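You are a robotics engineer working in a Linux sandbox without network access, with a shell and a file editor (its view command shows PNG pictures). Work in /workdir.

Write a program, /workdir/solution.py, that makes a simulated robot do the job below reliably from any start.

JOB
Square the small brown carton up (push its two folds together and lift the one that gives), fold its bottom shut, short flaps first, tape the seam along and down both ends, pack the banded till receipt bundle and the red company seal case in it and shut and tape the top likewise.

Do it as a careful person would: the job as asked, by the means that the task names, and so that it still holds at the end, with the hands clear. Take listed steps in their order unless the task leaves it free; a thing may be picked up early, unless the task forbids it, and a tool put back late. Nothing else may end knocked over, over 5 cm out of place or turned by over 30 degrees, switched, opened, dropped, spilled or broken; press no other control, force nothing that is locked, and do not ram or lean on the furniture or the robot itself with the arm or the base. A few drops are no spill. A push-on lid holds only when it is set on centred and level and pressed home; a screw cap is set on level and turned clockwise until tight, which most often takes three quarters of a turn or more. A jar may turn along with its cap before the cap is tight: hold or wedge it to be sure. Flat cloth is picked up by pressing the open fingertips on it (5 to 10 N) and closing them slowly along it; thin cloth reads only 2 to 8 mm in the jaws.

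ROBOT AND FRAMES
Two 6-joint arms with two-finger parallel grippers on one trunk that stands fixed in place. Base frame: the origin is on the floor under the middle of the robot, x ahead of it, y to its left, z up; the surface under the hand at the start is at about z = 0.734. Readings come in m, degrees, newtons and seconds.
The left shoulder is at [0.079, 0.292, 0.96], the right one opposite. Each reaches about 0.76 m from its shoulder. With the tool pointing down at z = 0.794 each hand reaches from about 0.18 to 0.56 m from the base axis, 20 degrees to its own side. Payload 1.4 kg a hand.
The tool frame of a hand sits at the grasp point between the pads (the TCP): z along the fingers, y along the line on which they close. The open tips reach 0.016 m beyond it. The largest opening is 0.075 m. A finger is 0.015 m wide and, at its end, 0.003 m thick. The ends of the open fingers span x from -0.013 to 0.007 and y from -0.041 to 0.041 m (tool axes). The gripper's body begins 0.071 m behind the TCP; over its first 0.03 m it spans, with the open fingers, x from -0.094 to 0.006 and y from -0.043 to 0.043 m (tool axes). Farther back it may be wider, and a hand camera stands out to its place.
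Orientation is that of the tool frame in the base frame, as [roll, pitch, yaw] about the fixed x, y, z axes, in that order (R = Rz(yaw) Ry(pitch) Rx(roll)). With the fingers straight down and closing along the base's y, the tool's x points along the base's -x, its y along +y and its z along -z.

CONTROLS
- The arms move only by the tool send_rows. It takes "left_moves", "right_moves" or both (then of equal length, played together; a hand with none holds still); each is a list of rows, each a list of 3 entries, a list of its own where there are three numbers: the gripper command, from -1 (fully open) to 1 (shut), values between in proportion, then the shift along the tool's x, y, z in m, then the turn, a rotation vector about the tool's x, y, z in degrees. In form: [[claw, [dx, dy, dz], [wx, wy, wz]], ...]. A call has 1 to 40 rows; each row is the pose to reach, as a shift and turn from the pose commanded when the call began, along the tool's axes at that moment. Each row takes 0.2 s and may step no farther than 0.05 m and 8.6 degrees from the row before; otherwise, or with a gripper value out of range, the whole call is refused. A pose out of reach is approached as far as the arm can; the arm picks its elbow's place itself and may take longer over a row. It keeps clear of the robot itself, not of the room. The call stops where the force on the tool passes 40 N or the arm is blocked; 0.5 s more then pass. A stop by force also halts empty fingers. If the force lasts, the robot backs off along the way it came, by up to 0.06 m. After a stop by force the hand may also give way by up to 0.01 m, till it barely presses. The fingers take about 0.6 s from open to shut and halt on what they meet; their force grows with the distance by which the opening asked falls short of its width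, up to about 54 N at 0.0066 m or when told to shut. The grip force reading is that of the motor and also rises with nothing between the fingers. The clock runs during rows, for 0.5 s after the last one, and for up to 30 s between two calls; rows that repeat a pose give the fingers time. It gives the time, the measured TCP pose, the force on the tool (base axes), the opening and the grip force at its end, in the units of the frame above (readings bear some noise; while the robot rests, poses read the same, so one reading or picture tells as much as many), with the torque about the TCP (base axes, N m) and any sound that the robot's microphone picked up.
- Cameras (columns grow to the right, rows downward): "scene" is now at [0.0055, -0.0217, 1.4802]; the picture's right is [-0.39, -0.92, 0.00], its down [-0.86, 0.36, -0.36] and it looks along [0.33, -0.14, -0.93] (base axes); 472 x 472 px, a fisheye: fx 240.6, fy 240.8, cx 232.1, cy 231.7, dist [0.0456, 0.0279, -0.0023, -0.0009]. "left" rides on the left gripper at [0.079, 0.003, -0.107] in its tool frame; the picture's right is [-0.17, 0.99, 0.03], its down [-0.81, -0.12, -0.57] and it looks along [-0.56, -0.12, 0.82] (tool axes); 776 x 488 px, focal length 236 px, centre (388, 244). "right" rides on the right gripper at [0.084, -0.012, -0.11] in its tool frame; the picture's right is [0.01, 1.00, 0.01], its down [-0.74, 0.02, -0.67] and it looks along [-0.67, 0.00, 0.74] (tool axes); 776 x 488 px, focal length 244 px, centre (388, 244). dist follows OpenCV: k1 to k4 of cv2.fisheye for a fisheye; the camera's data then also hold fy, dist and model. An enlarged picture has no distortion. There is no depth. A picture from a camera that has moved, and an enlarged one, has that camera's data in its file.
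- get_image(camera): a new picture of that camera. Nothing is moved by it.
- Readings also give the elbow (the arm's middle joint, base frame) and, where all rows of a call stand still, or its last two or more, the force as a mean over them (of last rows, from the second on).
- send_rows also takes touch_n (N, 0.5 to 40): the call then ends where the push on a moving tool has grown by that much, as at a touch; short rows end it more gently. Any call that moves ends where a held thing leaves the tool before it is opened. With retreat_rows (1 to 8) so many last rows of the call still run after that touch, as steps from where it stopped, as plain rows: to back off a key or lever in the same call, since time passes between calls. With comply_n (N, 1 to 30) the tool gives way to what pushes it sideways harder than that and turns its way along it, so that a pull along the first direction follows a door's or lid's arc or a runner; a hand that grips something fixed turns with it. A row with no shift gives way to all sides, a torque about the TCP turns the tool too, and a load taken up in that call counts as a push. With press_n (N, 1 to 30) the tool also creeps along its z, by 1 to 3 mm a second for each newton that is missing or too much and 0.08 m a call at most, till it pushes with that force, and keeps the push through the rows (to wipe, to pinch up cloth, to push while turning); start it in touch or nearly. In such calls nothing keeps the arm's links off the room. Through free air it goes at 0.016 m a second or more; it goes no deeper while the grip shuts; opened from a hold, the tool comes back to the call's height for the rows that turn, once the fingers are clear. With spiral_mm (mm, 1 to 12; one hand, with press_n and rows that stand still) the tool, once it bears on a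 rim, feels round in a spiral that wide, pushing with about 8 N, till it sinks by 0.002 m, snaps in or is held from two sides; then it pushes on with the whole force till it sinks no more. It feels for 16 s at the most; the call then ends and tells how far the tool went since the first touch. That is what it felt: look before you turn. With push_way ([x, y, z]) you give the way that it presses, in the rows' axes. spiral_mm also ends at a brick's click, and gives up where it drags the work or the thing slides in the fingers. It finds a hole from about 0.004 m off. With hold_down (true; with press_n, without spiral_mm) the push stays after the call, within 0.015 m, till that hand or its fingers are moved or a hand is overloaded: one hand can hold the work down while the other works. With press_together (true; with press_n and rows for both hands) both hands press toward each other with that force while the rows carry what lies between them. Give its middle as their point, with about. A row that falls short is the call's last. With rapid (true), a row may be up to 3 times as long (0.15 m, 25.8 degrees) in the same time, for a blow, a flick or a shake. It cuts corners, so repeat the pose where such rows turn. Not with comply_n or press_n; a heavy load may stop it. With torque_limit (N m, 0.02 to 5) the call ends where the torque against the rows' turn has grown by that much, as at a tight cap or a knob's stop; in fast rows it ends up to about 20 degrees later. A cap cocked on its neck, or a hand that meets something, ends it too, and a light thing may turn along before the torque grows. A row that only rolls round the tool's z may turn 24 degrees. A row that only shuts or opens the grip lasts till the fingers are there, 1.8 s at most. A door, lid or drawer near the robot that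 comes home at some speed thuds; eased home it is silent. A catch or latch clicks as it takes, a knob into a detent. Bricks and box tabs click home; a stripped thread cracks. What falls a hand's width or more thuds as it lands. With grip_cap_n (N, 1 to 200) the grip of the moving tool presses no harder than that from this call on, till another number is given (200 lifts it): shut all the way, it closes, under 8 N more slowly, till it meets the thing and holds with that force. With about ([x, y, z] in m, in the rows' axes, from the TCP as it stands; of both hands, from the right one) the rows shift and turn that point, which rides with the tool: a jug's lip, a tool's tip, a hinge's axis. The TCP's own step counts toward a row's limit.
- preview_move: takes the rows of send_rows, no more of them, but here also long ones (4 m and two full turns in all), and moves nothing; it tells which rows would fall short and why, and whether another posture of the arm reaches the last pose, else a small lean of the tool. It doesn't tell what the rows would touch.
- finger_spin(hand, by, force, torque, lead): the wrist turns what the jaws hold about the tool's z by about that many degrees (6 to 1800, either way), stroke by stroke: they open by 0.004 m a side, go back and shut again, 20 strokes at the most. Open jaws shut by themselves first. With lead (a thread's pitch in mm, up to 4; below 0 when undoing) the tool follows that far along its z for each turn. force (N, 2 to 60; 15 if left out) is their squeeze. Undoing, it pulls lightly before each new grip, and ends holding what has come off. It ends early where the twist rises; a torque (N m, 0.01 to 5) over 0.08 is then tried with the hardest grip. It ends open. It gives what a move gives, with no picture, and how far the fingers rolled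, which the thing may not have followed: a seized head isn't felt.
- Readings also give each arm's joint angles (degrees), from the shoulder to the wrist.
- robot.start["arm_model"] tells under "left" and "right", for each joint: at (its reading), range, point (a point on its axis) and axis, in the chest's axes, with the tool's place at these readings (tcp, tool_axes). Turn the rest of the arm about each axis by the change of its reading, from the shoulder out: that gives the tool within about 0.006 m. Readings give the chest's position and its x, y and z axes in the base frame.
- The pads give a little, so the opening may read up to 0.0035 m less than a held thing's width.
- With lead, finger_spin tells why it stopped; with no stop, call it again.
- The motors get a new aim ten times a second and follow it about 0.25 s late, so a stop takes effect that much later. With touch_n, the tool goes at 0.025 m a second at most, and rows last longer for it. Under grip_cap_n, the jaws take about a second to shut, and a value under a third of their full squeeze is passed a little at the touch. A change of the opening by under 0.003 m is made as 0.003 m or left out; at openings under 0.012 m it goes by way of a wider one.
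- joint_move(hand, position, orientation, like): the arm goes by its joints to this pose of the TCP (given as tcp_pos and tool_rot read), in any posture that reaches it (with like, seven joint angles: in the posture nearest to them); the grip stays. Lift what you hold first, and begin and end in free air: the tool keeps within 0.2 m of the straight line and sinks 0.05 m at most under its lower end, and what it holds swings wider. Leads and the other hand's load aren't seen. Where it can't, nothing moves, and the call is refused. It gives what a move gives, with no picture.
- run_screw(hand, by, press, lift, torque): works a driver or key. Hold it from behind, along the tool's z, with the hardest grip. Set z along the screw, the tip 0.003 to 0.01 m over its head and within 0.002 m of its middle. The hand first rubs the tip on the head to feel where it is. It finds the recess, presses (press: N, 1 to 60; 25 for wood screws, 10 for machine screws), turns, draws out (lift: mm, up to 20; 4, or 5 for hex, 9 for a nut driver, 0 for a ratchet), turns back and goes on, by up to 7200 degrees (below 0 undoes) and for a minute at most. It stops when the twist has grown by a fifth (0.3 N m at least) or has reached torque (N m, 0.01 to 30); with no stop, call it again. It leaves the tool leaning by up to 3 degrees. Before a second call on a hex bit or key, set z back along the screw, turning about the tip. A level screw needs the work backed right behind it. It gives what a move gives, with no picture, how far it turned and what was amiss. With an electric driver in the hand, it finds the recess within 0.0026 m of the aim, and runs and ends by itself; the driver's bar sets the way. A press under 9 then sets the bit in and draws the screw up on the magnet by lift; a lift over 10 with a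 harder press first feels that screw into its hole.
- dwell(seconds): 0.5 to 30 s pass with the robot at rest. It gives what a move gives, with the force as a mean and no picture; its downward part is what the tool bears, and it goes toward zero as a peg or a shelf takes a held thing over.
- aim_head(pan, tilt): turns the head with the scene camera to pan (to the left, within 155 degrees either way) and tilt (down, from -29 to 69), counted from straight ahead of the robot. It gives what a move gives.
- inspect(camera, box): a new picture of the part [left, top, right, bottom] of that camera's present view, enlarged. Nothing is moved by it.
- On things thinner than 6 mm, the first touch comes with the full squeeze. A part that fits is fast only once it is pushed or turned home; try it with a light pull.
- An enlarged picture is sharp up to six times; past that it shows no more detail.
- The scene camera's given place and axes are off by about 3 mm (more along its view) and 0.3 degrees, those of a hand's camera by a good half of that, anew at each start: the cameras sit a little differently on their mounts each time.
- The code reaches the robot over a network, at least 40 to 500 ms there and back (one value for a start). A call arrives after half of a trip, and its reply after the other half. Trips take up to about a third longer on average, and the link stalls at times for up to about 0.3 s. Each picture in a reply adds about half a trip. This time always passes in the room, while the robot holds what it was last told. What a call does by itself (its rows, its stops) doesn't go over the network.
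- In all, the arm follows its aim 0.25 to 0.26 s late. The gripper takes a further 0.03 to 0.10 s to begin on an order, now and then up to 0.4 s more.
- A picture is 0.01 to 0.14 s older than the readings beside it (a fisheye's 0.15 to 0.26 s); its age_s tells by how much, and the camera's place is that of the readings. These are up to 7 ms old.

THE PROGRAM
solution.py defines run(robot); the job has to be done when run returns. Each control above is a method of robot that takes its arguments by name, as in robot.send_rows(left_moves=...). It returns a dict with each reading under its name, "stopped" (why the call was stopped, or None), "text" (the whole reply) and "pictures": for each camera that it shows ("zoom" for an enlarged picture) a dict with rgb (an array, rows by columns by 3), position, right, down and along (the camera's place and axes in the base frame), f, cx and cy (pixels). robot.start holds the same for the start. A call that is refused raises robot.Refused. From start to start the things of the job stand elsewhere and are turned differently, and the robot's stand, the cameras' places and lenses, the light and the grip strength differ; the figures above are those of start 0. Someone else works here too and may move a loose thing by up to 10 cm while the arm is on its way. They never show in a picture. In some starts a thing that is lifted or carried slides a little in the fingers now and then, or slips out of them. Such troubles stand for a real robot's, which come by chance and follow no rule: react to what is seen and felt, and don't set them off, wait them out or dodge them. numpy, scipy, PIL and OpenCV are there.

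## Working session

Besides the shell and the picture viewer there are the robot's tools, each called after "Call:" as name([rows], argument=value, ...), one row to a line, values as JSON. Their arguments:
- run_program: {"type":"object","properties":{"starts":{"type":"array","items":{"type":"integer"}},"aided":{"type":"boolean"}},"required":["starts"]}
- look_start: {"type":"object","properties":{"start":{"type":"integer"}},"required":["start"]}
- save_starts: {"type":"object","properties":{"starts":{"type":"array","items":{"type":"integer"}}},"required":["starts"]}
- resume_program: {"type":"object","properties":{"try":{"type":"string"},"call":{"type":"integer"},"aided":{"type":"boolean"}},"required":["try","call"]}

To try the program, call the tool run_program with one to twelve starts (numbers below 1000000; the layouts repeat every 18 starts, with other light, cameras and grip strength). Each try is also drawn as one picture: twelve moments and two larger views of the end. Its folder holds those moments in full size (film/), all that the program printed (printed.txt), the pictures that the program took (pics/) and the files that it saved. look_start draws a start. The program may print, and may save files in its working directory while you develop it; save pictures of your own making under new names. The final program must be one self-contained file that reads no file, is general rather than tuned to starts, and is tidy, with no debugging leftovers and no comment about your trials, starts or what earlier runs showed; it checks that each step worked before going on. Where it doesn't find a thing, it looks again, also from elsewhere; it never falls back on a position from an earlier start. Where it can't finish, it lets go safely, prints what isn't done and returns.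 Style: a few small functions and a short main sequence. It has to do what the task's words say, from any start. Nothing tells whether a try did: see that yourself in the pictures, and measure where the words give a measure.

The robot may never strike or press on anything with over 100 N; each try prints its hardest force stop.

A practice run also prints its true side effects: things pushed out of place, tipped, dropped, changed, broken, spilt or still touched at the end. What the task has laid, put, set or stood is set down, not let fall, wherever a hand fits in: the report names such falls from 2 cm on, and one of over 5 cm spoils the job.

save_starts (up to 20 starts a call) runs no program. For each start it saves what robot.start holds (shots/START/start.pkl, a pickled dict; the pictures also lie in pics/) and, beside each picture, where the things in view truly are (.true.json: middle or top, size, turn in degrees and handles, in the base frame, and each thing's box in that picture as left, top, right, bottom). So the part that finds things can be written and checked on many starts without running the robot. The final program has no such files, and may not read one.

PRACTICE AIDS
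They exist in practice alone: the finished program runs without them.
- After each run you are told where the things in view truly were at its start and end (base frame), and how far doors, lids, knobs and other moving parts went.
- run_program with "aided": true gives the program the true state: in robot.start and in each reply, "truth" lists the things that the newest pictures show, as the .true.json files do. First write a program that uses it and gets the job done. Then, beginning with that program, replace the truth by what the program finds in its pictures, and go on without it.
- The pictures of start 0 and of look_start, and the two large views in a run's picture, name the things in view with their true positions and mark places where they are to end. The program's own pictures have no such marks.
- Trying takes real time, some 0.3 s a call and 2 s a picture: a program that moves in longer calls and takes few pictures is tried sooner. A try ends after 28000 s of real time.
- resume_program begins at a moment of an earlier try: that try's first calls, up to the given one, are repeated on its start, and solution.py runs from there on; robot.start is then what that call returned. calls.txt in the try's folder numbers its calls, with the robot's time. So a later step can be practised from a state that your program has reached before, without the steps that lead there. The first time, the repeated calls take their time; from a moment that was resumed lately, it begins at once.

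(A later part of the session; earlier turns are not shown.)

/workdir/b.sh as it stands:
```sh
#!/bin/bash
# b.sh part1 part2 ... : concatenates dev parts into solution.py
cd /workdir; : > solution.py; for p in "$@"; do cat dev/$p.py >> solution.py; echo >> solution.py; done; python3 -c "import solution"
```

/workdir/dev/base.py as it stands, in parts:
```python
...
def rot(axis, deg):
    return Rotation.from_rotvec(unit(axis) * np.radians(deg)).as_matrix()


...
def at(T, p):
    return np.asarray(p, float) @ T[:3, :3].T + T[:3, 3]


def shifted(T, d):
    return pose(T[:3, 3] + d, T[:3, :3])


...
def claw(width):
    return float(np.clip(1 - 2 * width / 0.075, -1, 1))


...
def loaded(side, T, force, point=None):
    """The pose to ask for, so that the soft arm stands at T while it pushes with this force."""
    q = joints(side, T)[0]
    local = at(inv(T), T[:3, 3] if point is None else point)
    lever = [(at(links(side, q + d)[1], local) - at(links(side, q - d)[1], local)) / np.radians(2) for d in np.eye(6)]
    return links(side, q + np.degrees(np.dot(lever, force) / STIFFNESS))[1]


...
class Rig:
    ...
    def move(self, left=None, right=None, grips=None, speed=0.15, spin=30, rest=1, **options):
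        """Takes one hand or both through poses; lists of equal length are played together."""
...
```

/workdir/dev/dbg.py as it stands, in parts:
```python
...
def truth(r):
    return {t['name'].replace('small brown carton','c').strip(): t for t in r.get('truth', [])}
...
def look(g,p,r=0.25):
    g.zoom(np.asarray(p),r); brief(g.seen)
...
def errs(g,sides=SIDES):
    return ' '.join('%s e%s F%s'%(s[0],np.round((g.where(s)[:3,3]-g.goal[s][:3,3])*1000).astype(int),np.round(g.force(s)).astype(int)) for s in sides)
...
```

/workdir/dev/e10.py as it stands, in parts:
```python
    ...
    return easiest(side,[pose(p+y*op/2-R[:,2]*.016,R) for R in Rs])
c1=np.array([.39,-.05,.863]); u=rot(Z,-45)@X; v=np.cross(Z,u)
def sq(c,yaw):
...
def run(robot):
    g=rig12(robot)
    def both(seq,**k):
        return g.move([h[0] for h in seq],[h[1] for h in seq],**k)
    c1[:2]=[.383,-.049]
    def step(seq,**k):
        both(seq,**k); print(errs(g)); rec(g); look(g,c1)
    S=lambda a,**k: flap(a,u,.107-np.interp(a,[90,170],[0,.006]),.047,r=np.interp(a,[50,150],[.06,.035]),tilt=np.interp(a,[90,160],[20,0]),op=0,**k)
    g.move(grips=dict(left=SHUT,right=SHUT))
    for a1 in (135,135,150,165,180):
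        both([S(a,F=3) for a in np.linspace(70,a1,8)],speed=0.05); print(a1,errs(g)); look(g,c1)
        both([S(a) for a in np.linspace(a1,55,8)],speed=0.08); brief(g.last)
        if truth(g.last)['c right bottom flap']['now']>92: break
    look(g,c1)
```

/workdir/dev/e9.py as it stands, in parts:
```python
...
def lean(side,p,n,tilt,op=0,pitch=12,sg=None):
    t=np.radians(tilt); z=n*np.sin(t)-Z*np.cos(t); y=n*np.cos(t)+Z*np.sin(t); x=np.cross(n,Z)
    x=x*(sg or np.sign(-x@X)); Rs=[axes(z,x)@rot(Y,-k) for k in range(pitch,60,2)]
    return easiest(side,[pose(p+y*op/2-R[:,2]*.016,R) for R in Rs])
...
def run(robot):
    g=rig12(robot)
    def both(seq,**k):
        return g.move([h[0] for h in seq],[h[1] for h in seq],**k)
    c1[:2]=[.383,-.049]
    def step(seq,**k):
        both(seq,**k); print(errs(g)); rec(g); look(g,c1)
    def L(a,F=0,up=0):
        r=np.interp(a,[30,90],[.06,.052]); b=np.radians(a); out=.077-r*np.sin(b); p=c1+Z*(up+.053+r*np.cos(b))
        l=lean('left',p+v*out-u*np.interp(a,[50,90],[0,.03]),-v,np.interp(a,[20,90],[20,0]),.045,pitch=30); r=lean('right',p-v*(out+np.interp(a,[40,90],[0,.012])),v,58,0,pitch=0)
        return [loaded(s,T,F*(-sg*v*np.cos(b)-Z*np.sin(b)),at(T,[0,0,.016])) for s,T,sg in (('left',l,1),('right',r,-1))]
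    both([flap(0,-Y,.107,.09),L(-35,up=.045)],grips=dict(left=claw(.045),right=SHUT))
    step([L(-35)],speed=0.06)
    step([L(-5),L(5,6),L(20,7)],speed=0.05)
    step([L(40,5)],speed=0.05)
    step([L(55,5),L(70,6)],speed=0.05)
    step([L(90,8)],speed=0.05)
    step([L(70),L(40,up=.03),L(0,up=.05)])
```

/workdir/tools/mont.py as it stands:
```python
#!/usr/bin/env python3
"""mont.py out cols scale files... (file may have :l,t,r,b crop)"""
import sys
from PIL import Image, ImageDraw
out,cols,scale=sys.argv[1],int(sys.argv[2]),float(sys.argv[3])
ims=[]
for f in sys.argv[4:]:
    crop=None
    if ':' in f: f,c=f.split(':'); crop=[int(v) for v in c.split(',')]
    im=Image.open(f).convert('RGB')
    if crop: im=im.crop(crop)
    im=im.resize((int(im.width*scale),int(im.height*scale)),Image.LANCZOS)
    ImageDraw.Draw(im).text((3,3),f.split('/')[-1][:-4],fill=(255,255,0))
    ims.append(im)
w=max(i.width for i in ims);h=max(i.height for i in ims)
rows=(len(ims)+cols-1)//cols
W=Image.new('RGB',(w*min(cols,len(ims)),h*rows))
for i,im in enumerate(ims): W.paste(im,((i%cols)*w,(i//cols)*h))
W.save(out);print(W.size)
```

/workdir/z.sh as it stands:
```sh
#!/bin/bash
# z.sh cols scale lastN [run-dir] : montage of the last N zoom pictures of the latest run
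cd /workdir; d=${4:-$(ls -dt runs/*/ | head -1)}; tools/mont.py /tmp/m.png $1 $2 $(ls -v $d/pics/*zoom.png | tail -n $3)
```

Call:
resume_program(try="025_start12", call=123, aided=true)

```text
start 12: the program ran to its end; ended at 417 s after 20 calls; force stops 0; side effects: none; picture: runs/028_start12/film.png
truly, at the start (base frame, m): small brown carton middle [0.396, 0.0, 0.738], turned -90.0 degrees; banded till receipt bundle middle [0.459, 0.316, 0.761], turned 58.0 degrees; small brown carton inside top [0.352, 0.0, 0.815], turned -90.0 degrees; red company seal case middle [0.366, 0.337, 0.755], turned 81.0 degrees; red tape gun middle [0.381, -0.451, 0.765], turned 17.0 degrees; small brown carton right wall middle [0.397, -0.18, 0.741], turned to 2.0 degrees (shut 90.0, open 0.0); small brown carton right bottom flap middle [0.312, -0.18, 0.741], turned to -0.0 degrees (shut 90.0, open 0.0); small brown carton right top flap middle [0.482, -0.18, 0.741], turned to -0.0 degrees (shut 90.0, open 0.0); small brown carton back wall middle [0.397, -0.15, 0.747], turned to 178.0 degrees (shut 90.0, open 0.0); small brown carton back bottom flap middle [0.308, -0.15, 0.747], turned to 0.0 degrees (shut 90.0, open 0.0); small brown carton back top flap middle [0.486, -0.149, 0.747], turned to 0.0 degrees (shut 90.0, open 0.0); outgoing goods tray middle [0.437, 0.282, 0.742], turned 104.0 degrees
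truly, at the end (base frame, m): small brown carton middle [0.332, -0.098, 0.863], turned -42.0 degrees; banded till receipt bundle middle [0.462, 0.329, 0.761], turned 56.0 degrees; small brown carton inside top [0.383, -0.041, 0.907], turned -42.0 degrees; red company seal case middle [0.37, 0.353, 0.755], turned 80.0 degrees; small brown carton left bottom flap middle [0.333, 0.002, 0.904], turned to 98.9 degrees (shut 90.0, open 0.0); small brown carton right bottom flap middle [0.439, -0.088, 0.904], turned to 98.9 degrees (shut 90.0, open 0.0); small brown carton front bottom flap middle [0.332, -0.098, 0.952], turned to 0.1 degrees (shut 90.0, open 0.0); small brown carton left wall middle [0.306, 0.028, 0.863], turned to 87.4 degrees (shut 90.0, open 0.0); small brown carton right wall middle [0.466, -0.114, 0.863], turned to 87.4 degrees (shut 90.0, open 0.0); small brown carton back bottom flap middle [0.445, 0.018, 0.951], turned to -11.7 degrees (shut 90.0, open 0.0); small brown carton back wall middle [0.439, 0.012, 0.863], turned to 92.6 degrees (shut 90.0, open 0.0); small brown carton left top flap middle [0.305, 0.029, 0.778], turned to -1.4 degrees (shut 90.0, open 0.0); small brown carton right top flap middle [0.465, -0.114, 0.778], turned to 0.4 degrees (shut 90.0, open 0.0); small brown carton front top flap middle [0.333, -0.098, 0.774], turned to 0.9 degrees (shut 90.0, open 0.0); small brown carton back top flap middle [0.439, 0.011, 0.774], turned to 1.1 degrees (shut 90.0, open 0.0); carton leaflet middle [0.698, -0.124, 0.869], turned -82.0 degrees
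truly, parts that move: small brown carton right wall turns from 90 (shut) to 0 (open) degrees: 2 at the start, 2 to 88.7 on the way, 87.4 at the end; small brown carton right bottom flap turns from 90 (shut) to 0 (open) degrees: -0 at the start, -0 to 158.1 on the way, 98.9 at the end; small brown carton right top flap turns from 90 (shut) to 0 (open) degrees: -0 at the start, -0 to 0.4 on the way, 0.4 at the end; small brown carton back wall turns from 90 (shut) to 0 (open) degrees: 178 at the start, 91.3 to 178 on the way, 92.6 at the end; small brown carton back bottom flap turns from 90 (shut) to 0 (open) degrees: 0 at the start, -11.7 to 0 on the way, -11.7 at the end; small brown carton back top flap turns from 90 (shut) to 0 (open) degrees: 0 at the start, 0 to 1.4 on the way, 1.1 at the end; small brown carton left bottom flap turns from 90 (shut) to 0 (open) degrees: 74.2 at the start, 74.2 to 162.7 on the way, 98.9 at the end; small brown carton front bottom flap turns from 90 (shut) to 0 (open) degrees: 0.1 at the start, 0.1 to 0.1 on the way, 0.1 at the end
135 l e[ 18 -18  10] F[-4  4  0] r e[-9  8  4] F[9 5 3]
   T: c [0.329, -0.103, 0.863] y-45.0 t90 BBF=-12 BTF=1 FBF=0 FTF=1 LBF=136 LTF=-1 RBF=131 RTF=0 RW=89
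   T: c [0.329, -0.101, 0.863] y-44.0 t90 BBF=-12 BTF=1 FBF=0 FTF=1 LBF=77 LTF=-1 RBF=74 RTF=0 RW=87
135 l e[ 17 -18   9] F[-3  4  0] r e[-10   9   4] F[9 5 4]
   T: c [0.329, -0.101, 0.863] y-44.0 t90 BBF=-12 BTF=1 FBF=0 FTF=1 LBF=136 LTF=-1 RBF=132 RTF=0 RW=87
   T: c [0.329, -0.099, 0.863] y-44.0 t90 BBF=-12 BTF=1 FBF=0 FTF=1 LBF=78 LTF=-1 RBF=75 RTF=0 RW=87
150 l e[ 18 -21   8] F[-3  3 -1] r e[-15  12   2] F[10  7  3]
   T: c [0.329, -0.099, 0.863] y-44.0 t90 BBF=-12 BTF=1 FBF=0 FTF=1 LBF=142 LTF=-1 RBF=140 RTF=0 RW=87
   T: c [0.329, -0.098, 0.863] y-43.0 t90 BBF=-12 BTF=1 FBF=0 FTF=1 LBF=81 LTF=-1 RBF=79 RTF=0 RW=87
165 l e[ 19 -20   6] F[-4  4  0] r e[-17  13  -2] F[8 6 2]
   T: c [0.33, -0.098, 0.863] y-43.0 t90 BBF=-12 BTF=1 FBF=0 FTF=1 LBF=151 LTF=-1 RBF=152 RTF=0 RW=87
   T: c [0.33, -0.098, 0.863] y-43.0 t90 BBF=-12 BTF=1 FBF=0 FTF=1 LBF=86 LTF=-1 RBF=85 RTF=0 RW=87
180 l e[ 18 -21   4] F[ 8 -9  0] r e[-21  14  -3] F[-9  1 -3]
   T: c [0.33, -0.098, 0.863] y-42.0 t90 BBF=-12 BTF=1 FBF=0 FTF=1 LBF=163 LTF=-1 RBF=158 RTF=0 RW=88
   T: c [0.332, -0.098, 0.863] y-42.0 t90 BBF=-12 BTF=1 FBF=0 FTF=1 LBF=99 LTF=-1 RBF=99 RTF=0 RW=87
   T: c [0.332, -0.098, 0.863] y-42.0 t90 BBF=-12 BTF=1 FBF=0 FTF=1 LBF=99 LTF=-1 RBF=99 RTF=0 RW=87
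```

```bash
cd /workdir
tail -2 runs/028_start12/calls.txt; sed -i 's/c1\[:2\]=\[.383,-.049\]/c1[:2]=[.385,-.043]/; s/u=rot(Z,-45)@X/u=rot(Z,-42)@X/; s/^    both(\[flap(0,-Y/    both([[shifted(g.goal[s],Z*.05) for s in SIDES],flap(0,-Y/; s/L(5,6),L(20,7)/L(5,5),L(20,5)/; s/L(40,5)/L(40,4)/; s/L(55,5),L(70,6)/L(55,4),L(70,4)/; s/L(90,8)/L(90,5)/' dev/e9.py; ./b.sh base dbg e9
```

```text
142 417.0 s send_rows
143 417.1 s inspect
```

Call:
resume_program(try="028_start12", call=142, aided=true)

```text
start 12: the program ran to its end; ended at 436 s after 16 calls; force stops 0; side effects: none; picture: runs/029_start12/film.png
truly, at the start (base frame, m): small brown carton middle [0.396, 0.0, 0.738], turned -90.0 degrees; banded till receipt bundle middle [0.459, 0.316, 0.761], turned 58.0 degrees; small brown carton inside top [0.352, 0.0, 0.815], turned -90.0 degrees; red company seal case middle [0.366, 0.337, 0.755], turned 81.0 degrees; red tape gun middle [0.381, -0.451, 0.765], turned 17.0 degrees; small brown carton right wall middle [0.397, -0.18, 0.741], turned to 2.0 degrees (shut 90.0, open 0.0); small brown carton right bottom flap middle [0.312, -0.18, 0.741], turned to -0.0 degrees (shut 90.0, open 0.0); small brown carton right top flap middle [0.482, -0.18, 0.741], turned to -0.0 degrees (shut 90.0, open 0.0); small brown carton back wall middle [0.397, -0.15, 0.747], turned to 178.0 degrees (shut 90.0, open 0.0); small brown carton back bottom flap middle [0.308, -0.15, 0.747], turned to 0.0 degrees (shut 90.0, open 0.0); small brown carton back top flap middle [0.486, -0.149, 0.747], turned to 0.0 degrees (shut 90.0, open 0.0); outgoing goods tray middle [0.437, 0.282, 0.742], turned 104.0 degrees
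truly, at the end (base frame, m): small brown carton middle [0.366, -0.065, 0.863], turned -37.0 degrees; banded till receipt bundle middle [0.462, 0.329, 0.761], turned 56.0 degrees; small brown carton inside top [0.412, -0.004, 0.907], turned -37.0 degrees; red company seal case middle [0.37, 0.353, 0.755], turned 80.0 degrees; small brown carton front bottom flap middle [0.366, -0.064, 0.952], turned to 1.4 degrees (shut 90.0, open 0.0); small brown carton back bottom flap middle [0.445, 0.033, 0.94], turned to 46.9 degrees (shut 90.0, open 0.0); small brown carton right bottom flap middle [0.469, -0.046, 0.91], turned to 89.7 degrees (shut 90.0, open 0.0); small brown carton left bottom flap middle [0.358, 0.036, 0.909], turned to 91.0 degrees (shut 90.0, open 0.0); small brown carton back wall middle [0.461, 0.055, 0.863], turned to 91.6 degrees (shut 90.0, open 0.0); small brown carton left wall middle [0.328, 0.059, 0.863], turned to 88.4 degrees (shut 90.0, open 0.0); small brown carton front top flap middle [0.366, -0.065, 0.774], turned to 0.7 degrees (shut 90.0, open 0.0); small brown carton back top flap middle [0.461, 0.055, 0.774], turned to 1.2 degrees (shut 90.0, open 0.0); small brown carton right top flap middle [0.499, -0.069, 0.778], turned to 0.4 degrees (shut 90.0, open 0.0); small brown carton left top flap middle [0.328, 0.06, 0.778], turned to -1.4 degrees (shut 90.0, open 0.0); carton leaflet middle [0.698, -0.124, 0.869], turned -82.0 degrees; outgoing goods tray middle [0.439, 0.296, 0.742], turned 101.0 degrees
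truly, parts that move: small brown carton right wall turns from 90 (shut) to 0 (open) degrees: 2 at the start, 2 to 88.7 on the way, 88.4 at the end; small brown carton right bottom flap turns from 90 (shut) to 0 (open) degrees: -0 at the start, -0 to 158.1 on the way, 89.7 at the end; small brown carton right top flap turns from 90 (shut) to 0 (open) degrees: -0 at the start, -0 to 0.4 on the way, 0.4 at the end; small brown carton back wall turns from 90 (shut) to 0 (open) degrees: 178 at the start, 91.3 to 178 on the way, 91.6 at the end; small brown carton back bottom flap turns from 90 (shut) to 0 (open) degrees: 0 at the start, -11.7 to 90.3 on the way, 46.9 at the end; small brown carton back top flap turns from 90 (shut) to 0 (open) degrees: 0 at the start, 0 to 3.8 on the way, 1.2 at the end; small brown carton left bottom flap turns from 90 (shut) to 0 (open) degrees: 74.2 at the start, 74.2 to 162.7 on the way, 91 at the end; small brown carton front bottom flap turns from 90 (shut) to 0 (open) degrees: 0.1 at the start, 0.1 to 12.5 on the way, 1.4 at the end
l e[-1  1 -2] F[ 9 -4  3] r e[-1  1 -3] F[-1 -2  4]
   T: c [0.332, -0.098, 0.863] y-42.0 t90 BBF=-12 BTF=1 FBF=0 FTF=1 LBF=99 LTF=-1 RBF=99 RTF=0 RW=87
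l e[25 16  3] F[13  1  5] r e[-12  -5 -18] F[-10  -9  -1]
   T: c [0.335, -0.094, 0.863] y-41.0 t90 BBF=20 BTF=3 FBF=12 FTF=0 LBF=94 LTF=-1 RBF=94 RTF=0 RW=87
l e[30 16 12] F[11  0  6] r e[-18  -9 -26] F[-10 -10   1]
   T: c [0.342, -0.086, 0.863] y-43.0 t90 BBF=39 BTF=4 FBF=4 FTF=-0 LBF=94 LTF=-1 RBF=94 RTF=0 RW=87
l e[24  0 18] F[ 9 -3  5] r e[-3  0  0] F[-2 -5  7]
   T: c [0.355, -0.074, 0.863] y-39.0 t90 BBF=80 BTF=4 FBF=2 FTF=-4 LBF=91 LTF=-1 RBF=90 RTF=0 RW=88
l e[ 21 -18  30] F[ 6 -5  7] r e[ 0  0 -3] F[0 2 2]
   T: c [0.355, -0.075, 0.863] y-39.0 t90 BBF=90 BTF=1 FBF=2 FTF=0 LBF=91 LTF=-1 RBF=90 RTF=0 RW=88
l e[3 3 0] F[-11   5  -7] r e[-1 -1  5] F[-2  3 -5]
   T: c [0.366, -0.065, 0.863] y-37.0 t90 BBF=47 BTF=1 FBF=1 FTF=1 LBF=91 LTF=-1 RBF=90 RTF=0 RW=88
```

```bash
cd /workdir && ./z.sh 3 0.8 6; tail -5 $(ls -dt runs/*/ | head -1)calls.txt
```

```text
(1131, 754)
154 431.4 s inspect
155 433.0 s send_rows
156 433.1 s inspect
157 435.8 s send_rows
158 435.9 s inspect
```

View /tmp/m.png

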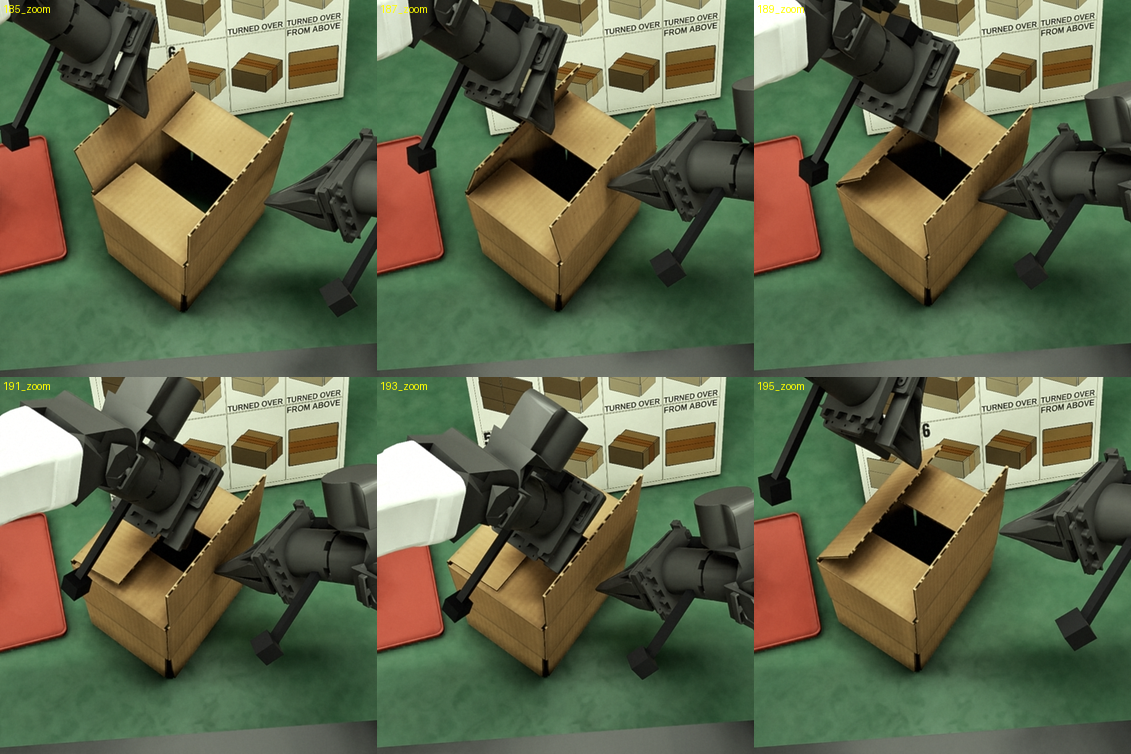

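```bash
cd /workdir && cp dev/e9.py dev/e11.py; python3 - <<'E'
s=open('dev/e11.py').read().replace("u=rot(Z,-42)@X","u=rot(Z,-39)@X").replace("[.385,-.043]","[.403,-.015]")
i=s.index("    def L(a,F=0"); 
s=s[:i]+'''    def L(a,F=0,up=0):
        r=np.interp(a,[30,90],[.06,.045]); b=np.radians(a); out=.077-r*np.sin(b); p=c1+Z*(up+.053+r*np.cos(b))
        l=lean('left',c1+Z*.053+v*.06-u*.01,-v,0,.045,pitch=22); r=lean('right',p-v*out+u*.01,v,np.interp(a,[20,60],[20,40]),.04)
        return [loaded('left',l,-Z*8-v*F*np.cos(b)*.6),loaded('right',r,F*(v*np.cos(b)-Z*np.sin(b)),at(r,[0,0,.016]))]
    g.move(right=shifted(g.goal['right'],-v*.04),left=L(0)[0])
    both([L(-35,up=.045)],grips=dict(right=claw(.04)))
    step([L(-18,up=.03),L(-18)],speed=0.06)
    step([L(-5),L(5,6),L(20,7)],speed=0.05)
    step([L(40,5)],speed=0.05)
    step([L(55,4),L(70,4),L(90,6)],speed=0.05)
    g.move(right=[L(70)[1],L(40,up=.03)[1],shifted(L(0,up=.05)[1],[0,-.15,0])],left=shifted(g.goal['left'],Z*.1)); look(g,c1)
    c=truth(g.seen)['c']; u2=rot(Z,c['yaw'])@X; v2=np.cross(Z,u2); c=np.array(c['centre'])+v2*.077
    H=lambda h: lean('left',c+Z*(.053+h)+v2*.035-u2*.05,-v2,0,.07,pitch=30)
    g.move(left=H(.07),grips=dict(left=claw(.07)))
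    g.move(left=loaded('left',H(0),-Z*12),speed=0.05); print(errs(g)); look(g,c1)
'''
open('dev/e11.py','w').write(s)
E
./b.sh base dbg e11
```

```text
(no output)
```

Call:
resume_program(try="029_start12", call=155, aided=true)

```text
start 12: the program ran to its end; ended at 456 s after 22 calls; force stops 0; side effects: returns left bottom is still touched; returns back bottom is still touched; picture: runs/030_start12/film.png
truly, at the start (base frame, m): small brown carton middle [0.396, 0.0, 0.738], turned -90.0 degrees; banded till receipt bundle middle [0.459, 0.316, 0.761], turned 58.0 degrees; small brown carton inside top [0.352, 0.0, 0.815], turned -90.0 degrees; red company seal case middle [0.366, 0.337, 0.755], turned 81.0 degrees; red tape gun middle [0.381, -0.451, 0.765], turned 17.0 degrees; small brown carton right wall middle [0.397, -0.18, 0.741], turned to 2.0 degrees (shut 90.0, open 0.0); small brown carton right bottom flap middle [0.312, -0.18, 0.741], turned to -0.0 degrees (shut 90.0, open 0.0); small brown carton right top flap middle [0.482, -0.18, 0.741], turned to -0.0 degrees (shut 90.0, open 0.0); small brown carton back wall middle [0.397, -0.15, 0.747], turned to 178.0 degrees (shut 90.0, open 0.0); small brown carton back bottom flap middle [0.308, -0.15, 0.747], turned to 0.0 degrees (shut 90.0, open 0.0); small brown carton back top flap middle [0.486, -0.149, 0.747], turned to 0.0 degrees (shut 90.0, open 0.0); outgoing goods tray middle [0.437, 0.282, 0.742], turned 104.0 degrees
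truly, at the end (base frame, m): small brown carton middle [0.397, -0.022, 0.863], turned -29.0 degrees; banded till receipt bundle middle [0.463, 0.337, 0.761], turned 55.0 degrees; red company seal case middle [0.371, 0.363, 0.755], turned 78.0 degrees; small brown carton left bottom flap middle [0.374, 0.08, 0.901], turned to 99.6 degrees (shut 90.0, open 0.0); small brown carton left wall middle [0.341, 0.098, 0.861], turned to 90.1 degrees (shut 90.0, open 0.0); small brown carton back bottom flap middle [0.453, 0.08, 0.91], turned to 90.9 degrees (shut 90.0, open 0.0); small brown carton front bottom flap middle [0.397, -0.02, 0.951], turned to -0.5 degrees (shut 90.0, open 0.0); small brown carton back wall middle [0.471, 0.112, 0.859], turned to 89.9 degrees (shut 90.0, open 0.0); small brown carton right bottom flap middle [0.495, 0.012, 0.902], turned to 98.3 degrees (shut 90.0, open 0.0); small brown carton left top flap middle [0.341, 0.095, 0.776], turned to 1.7 degrees (shut 90.0, open 0.0); small brown carton back top flap middle [0.464, 0.1, 0.772], turned to 18.6 degrees (shut 90.0, open 0.0); small brown carton front top flap middle [0.394, -0.026, 0.774], turned to -4.1 degrees (shut 90.0, open 0.0); small brown carton right wall middle [0.527, -0.007, 0.861], turned to 90.1 degrees (shut 90.0, open 0.0); small brown carton right top flap middle [0.526, -0.009, 0.776], turned to 0.4 degrees (shut 90.0, open 0.0); outgoing goods tray middle [0.439, 0.305, 0.742], turned 100.0 degrees; red tape gun middle [0.381, -0.451, 0.765], turned 17.0 degrees
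truly, parts that move: small brown carton right wall turns from 90 (shut) to 0 (open) degrees: 2 at the start, 2 to 92.2 on the way, 90.1 at the end; small brown carton right bottom flap turns from 90 (shut) to 0 (open) degrees: -0 at the start, -0 to 98.9 on the way, 98.3 at the end; small brown carton right top flap turns from 90 (shut) to 0 (open) degrees: -0 at the start, -0 to 0.4 on the way, 0.4 at the end; small brown carton back wall turns from 90 (shut) to 0 (open) degrees: 178 at the start, 87.8 to 178 on the way, 89.9 at the end; small brown carton back bottom flap turns from 90 (shut) to 0 (open) degrees: 0 at the start, -11.7 to 90.9 on the way, 90.9 at the end; small brown carton back top flap turns from 90 (shut) to 0 (open) degrees: 0 at the start, 0 to 18.7 on the way, 18.6 at the end; small brown carton left bottom flap turns from 90 (shut) to 0 (open) degrees: 98.9 at the start, 91 to 99.6 on the way, 99.6 at the end; small brown carton front bottom flap turns from 90 (shut) to 0 (open) degrees: 0.1 at the start, -12.5 to 12.5 on the way, -0.5 at the end
l e[ 13 -26  33] F[-8  2  5] r e[ 0  0 -2] F[3 3 3]
   T: c [0.392, -0.046, 0.863] y-39.0 t91 BBF=90 BTF=13 FBF=2 FTF=0 LBF=91 LTF=-1 RBF=90 RTF=0 RW=87
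   !! right hand out of reach, approached as far as the arm can: row 7 (row 7: the arm would meet the other arm; short by 0.009 m and 2.0 degrees)
l e[0 0 0] F[0 3 9] r e[0 0 0] F[-8 -9 -6]
   T: c [0.392, -0.047, 0.863] y-39.0 t91 BBF=90 BTF=13 FBF=2 FTF=0 LBF=91 LTF=-1 RBF=90 RTF=0 RW=87
   !! right hand out of reach, approached as far as the arm can: row 1 (row 1: the arm would meet the other arm; short by 0.006 m and 3.0 degrees)
l e[0 0 0] F[ 2 -2 17] r e[0 0 0] F[-1 -2  0]
   T: c [0.392, -0.047, 0.863] y-39.0 t91 BBF=90 BTF=13 FBF=2 FTF=0 LBF=91 LTF=-1 RBF=90 RTF=0 RW=87
l e[ 14 -18  21] F[-3 -1 24] r e[24 20 36] F[0 1 9]
   T: c [0.398, -0.04, 0.862] y-39.0 t91 BBF=90 BTF=19 FBF=-12 FTF=-5 LBF=91 LTF=-1 RBF=94 RTF=0 RW=87
   T: c [0.393, -0.039, 0.863] y-31.0 t90 BBF=69 BTF=6 FBF=-0 FTF=-0 LBF=91 LTF=0 RBF=90 RTF=0 RW=92
l e[15  6 34] F[ 0  0 35] r e[-1  0  1] F[ 1  1 -5]
   T: c [0.397, -0.022, 0.863] y-29.0 t91 BBF=91 BTF=19 FBF=-0 FTF=-4 LBF=100 LTF=2 RBF=98 RTF=0 RW=90
```

```bash
cd /workdir && ./z.sh 3 0.8 6; tail -6 $(ls -dt runs/*/ | head -1)calls.txt
```

```text
(1131, 754)
169 447.7 s inspect
170 451.6 s send_rows
171 451.6 s inspect
172 453.1 s send_rows
173 456.3 s send_rows
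174 456.3 s inspect
```

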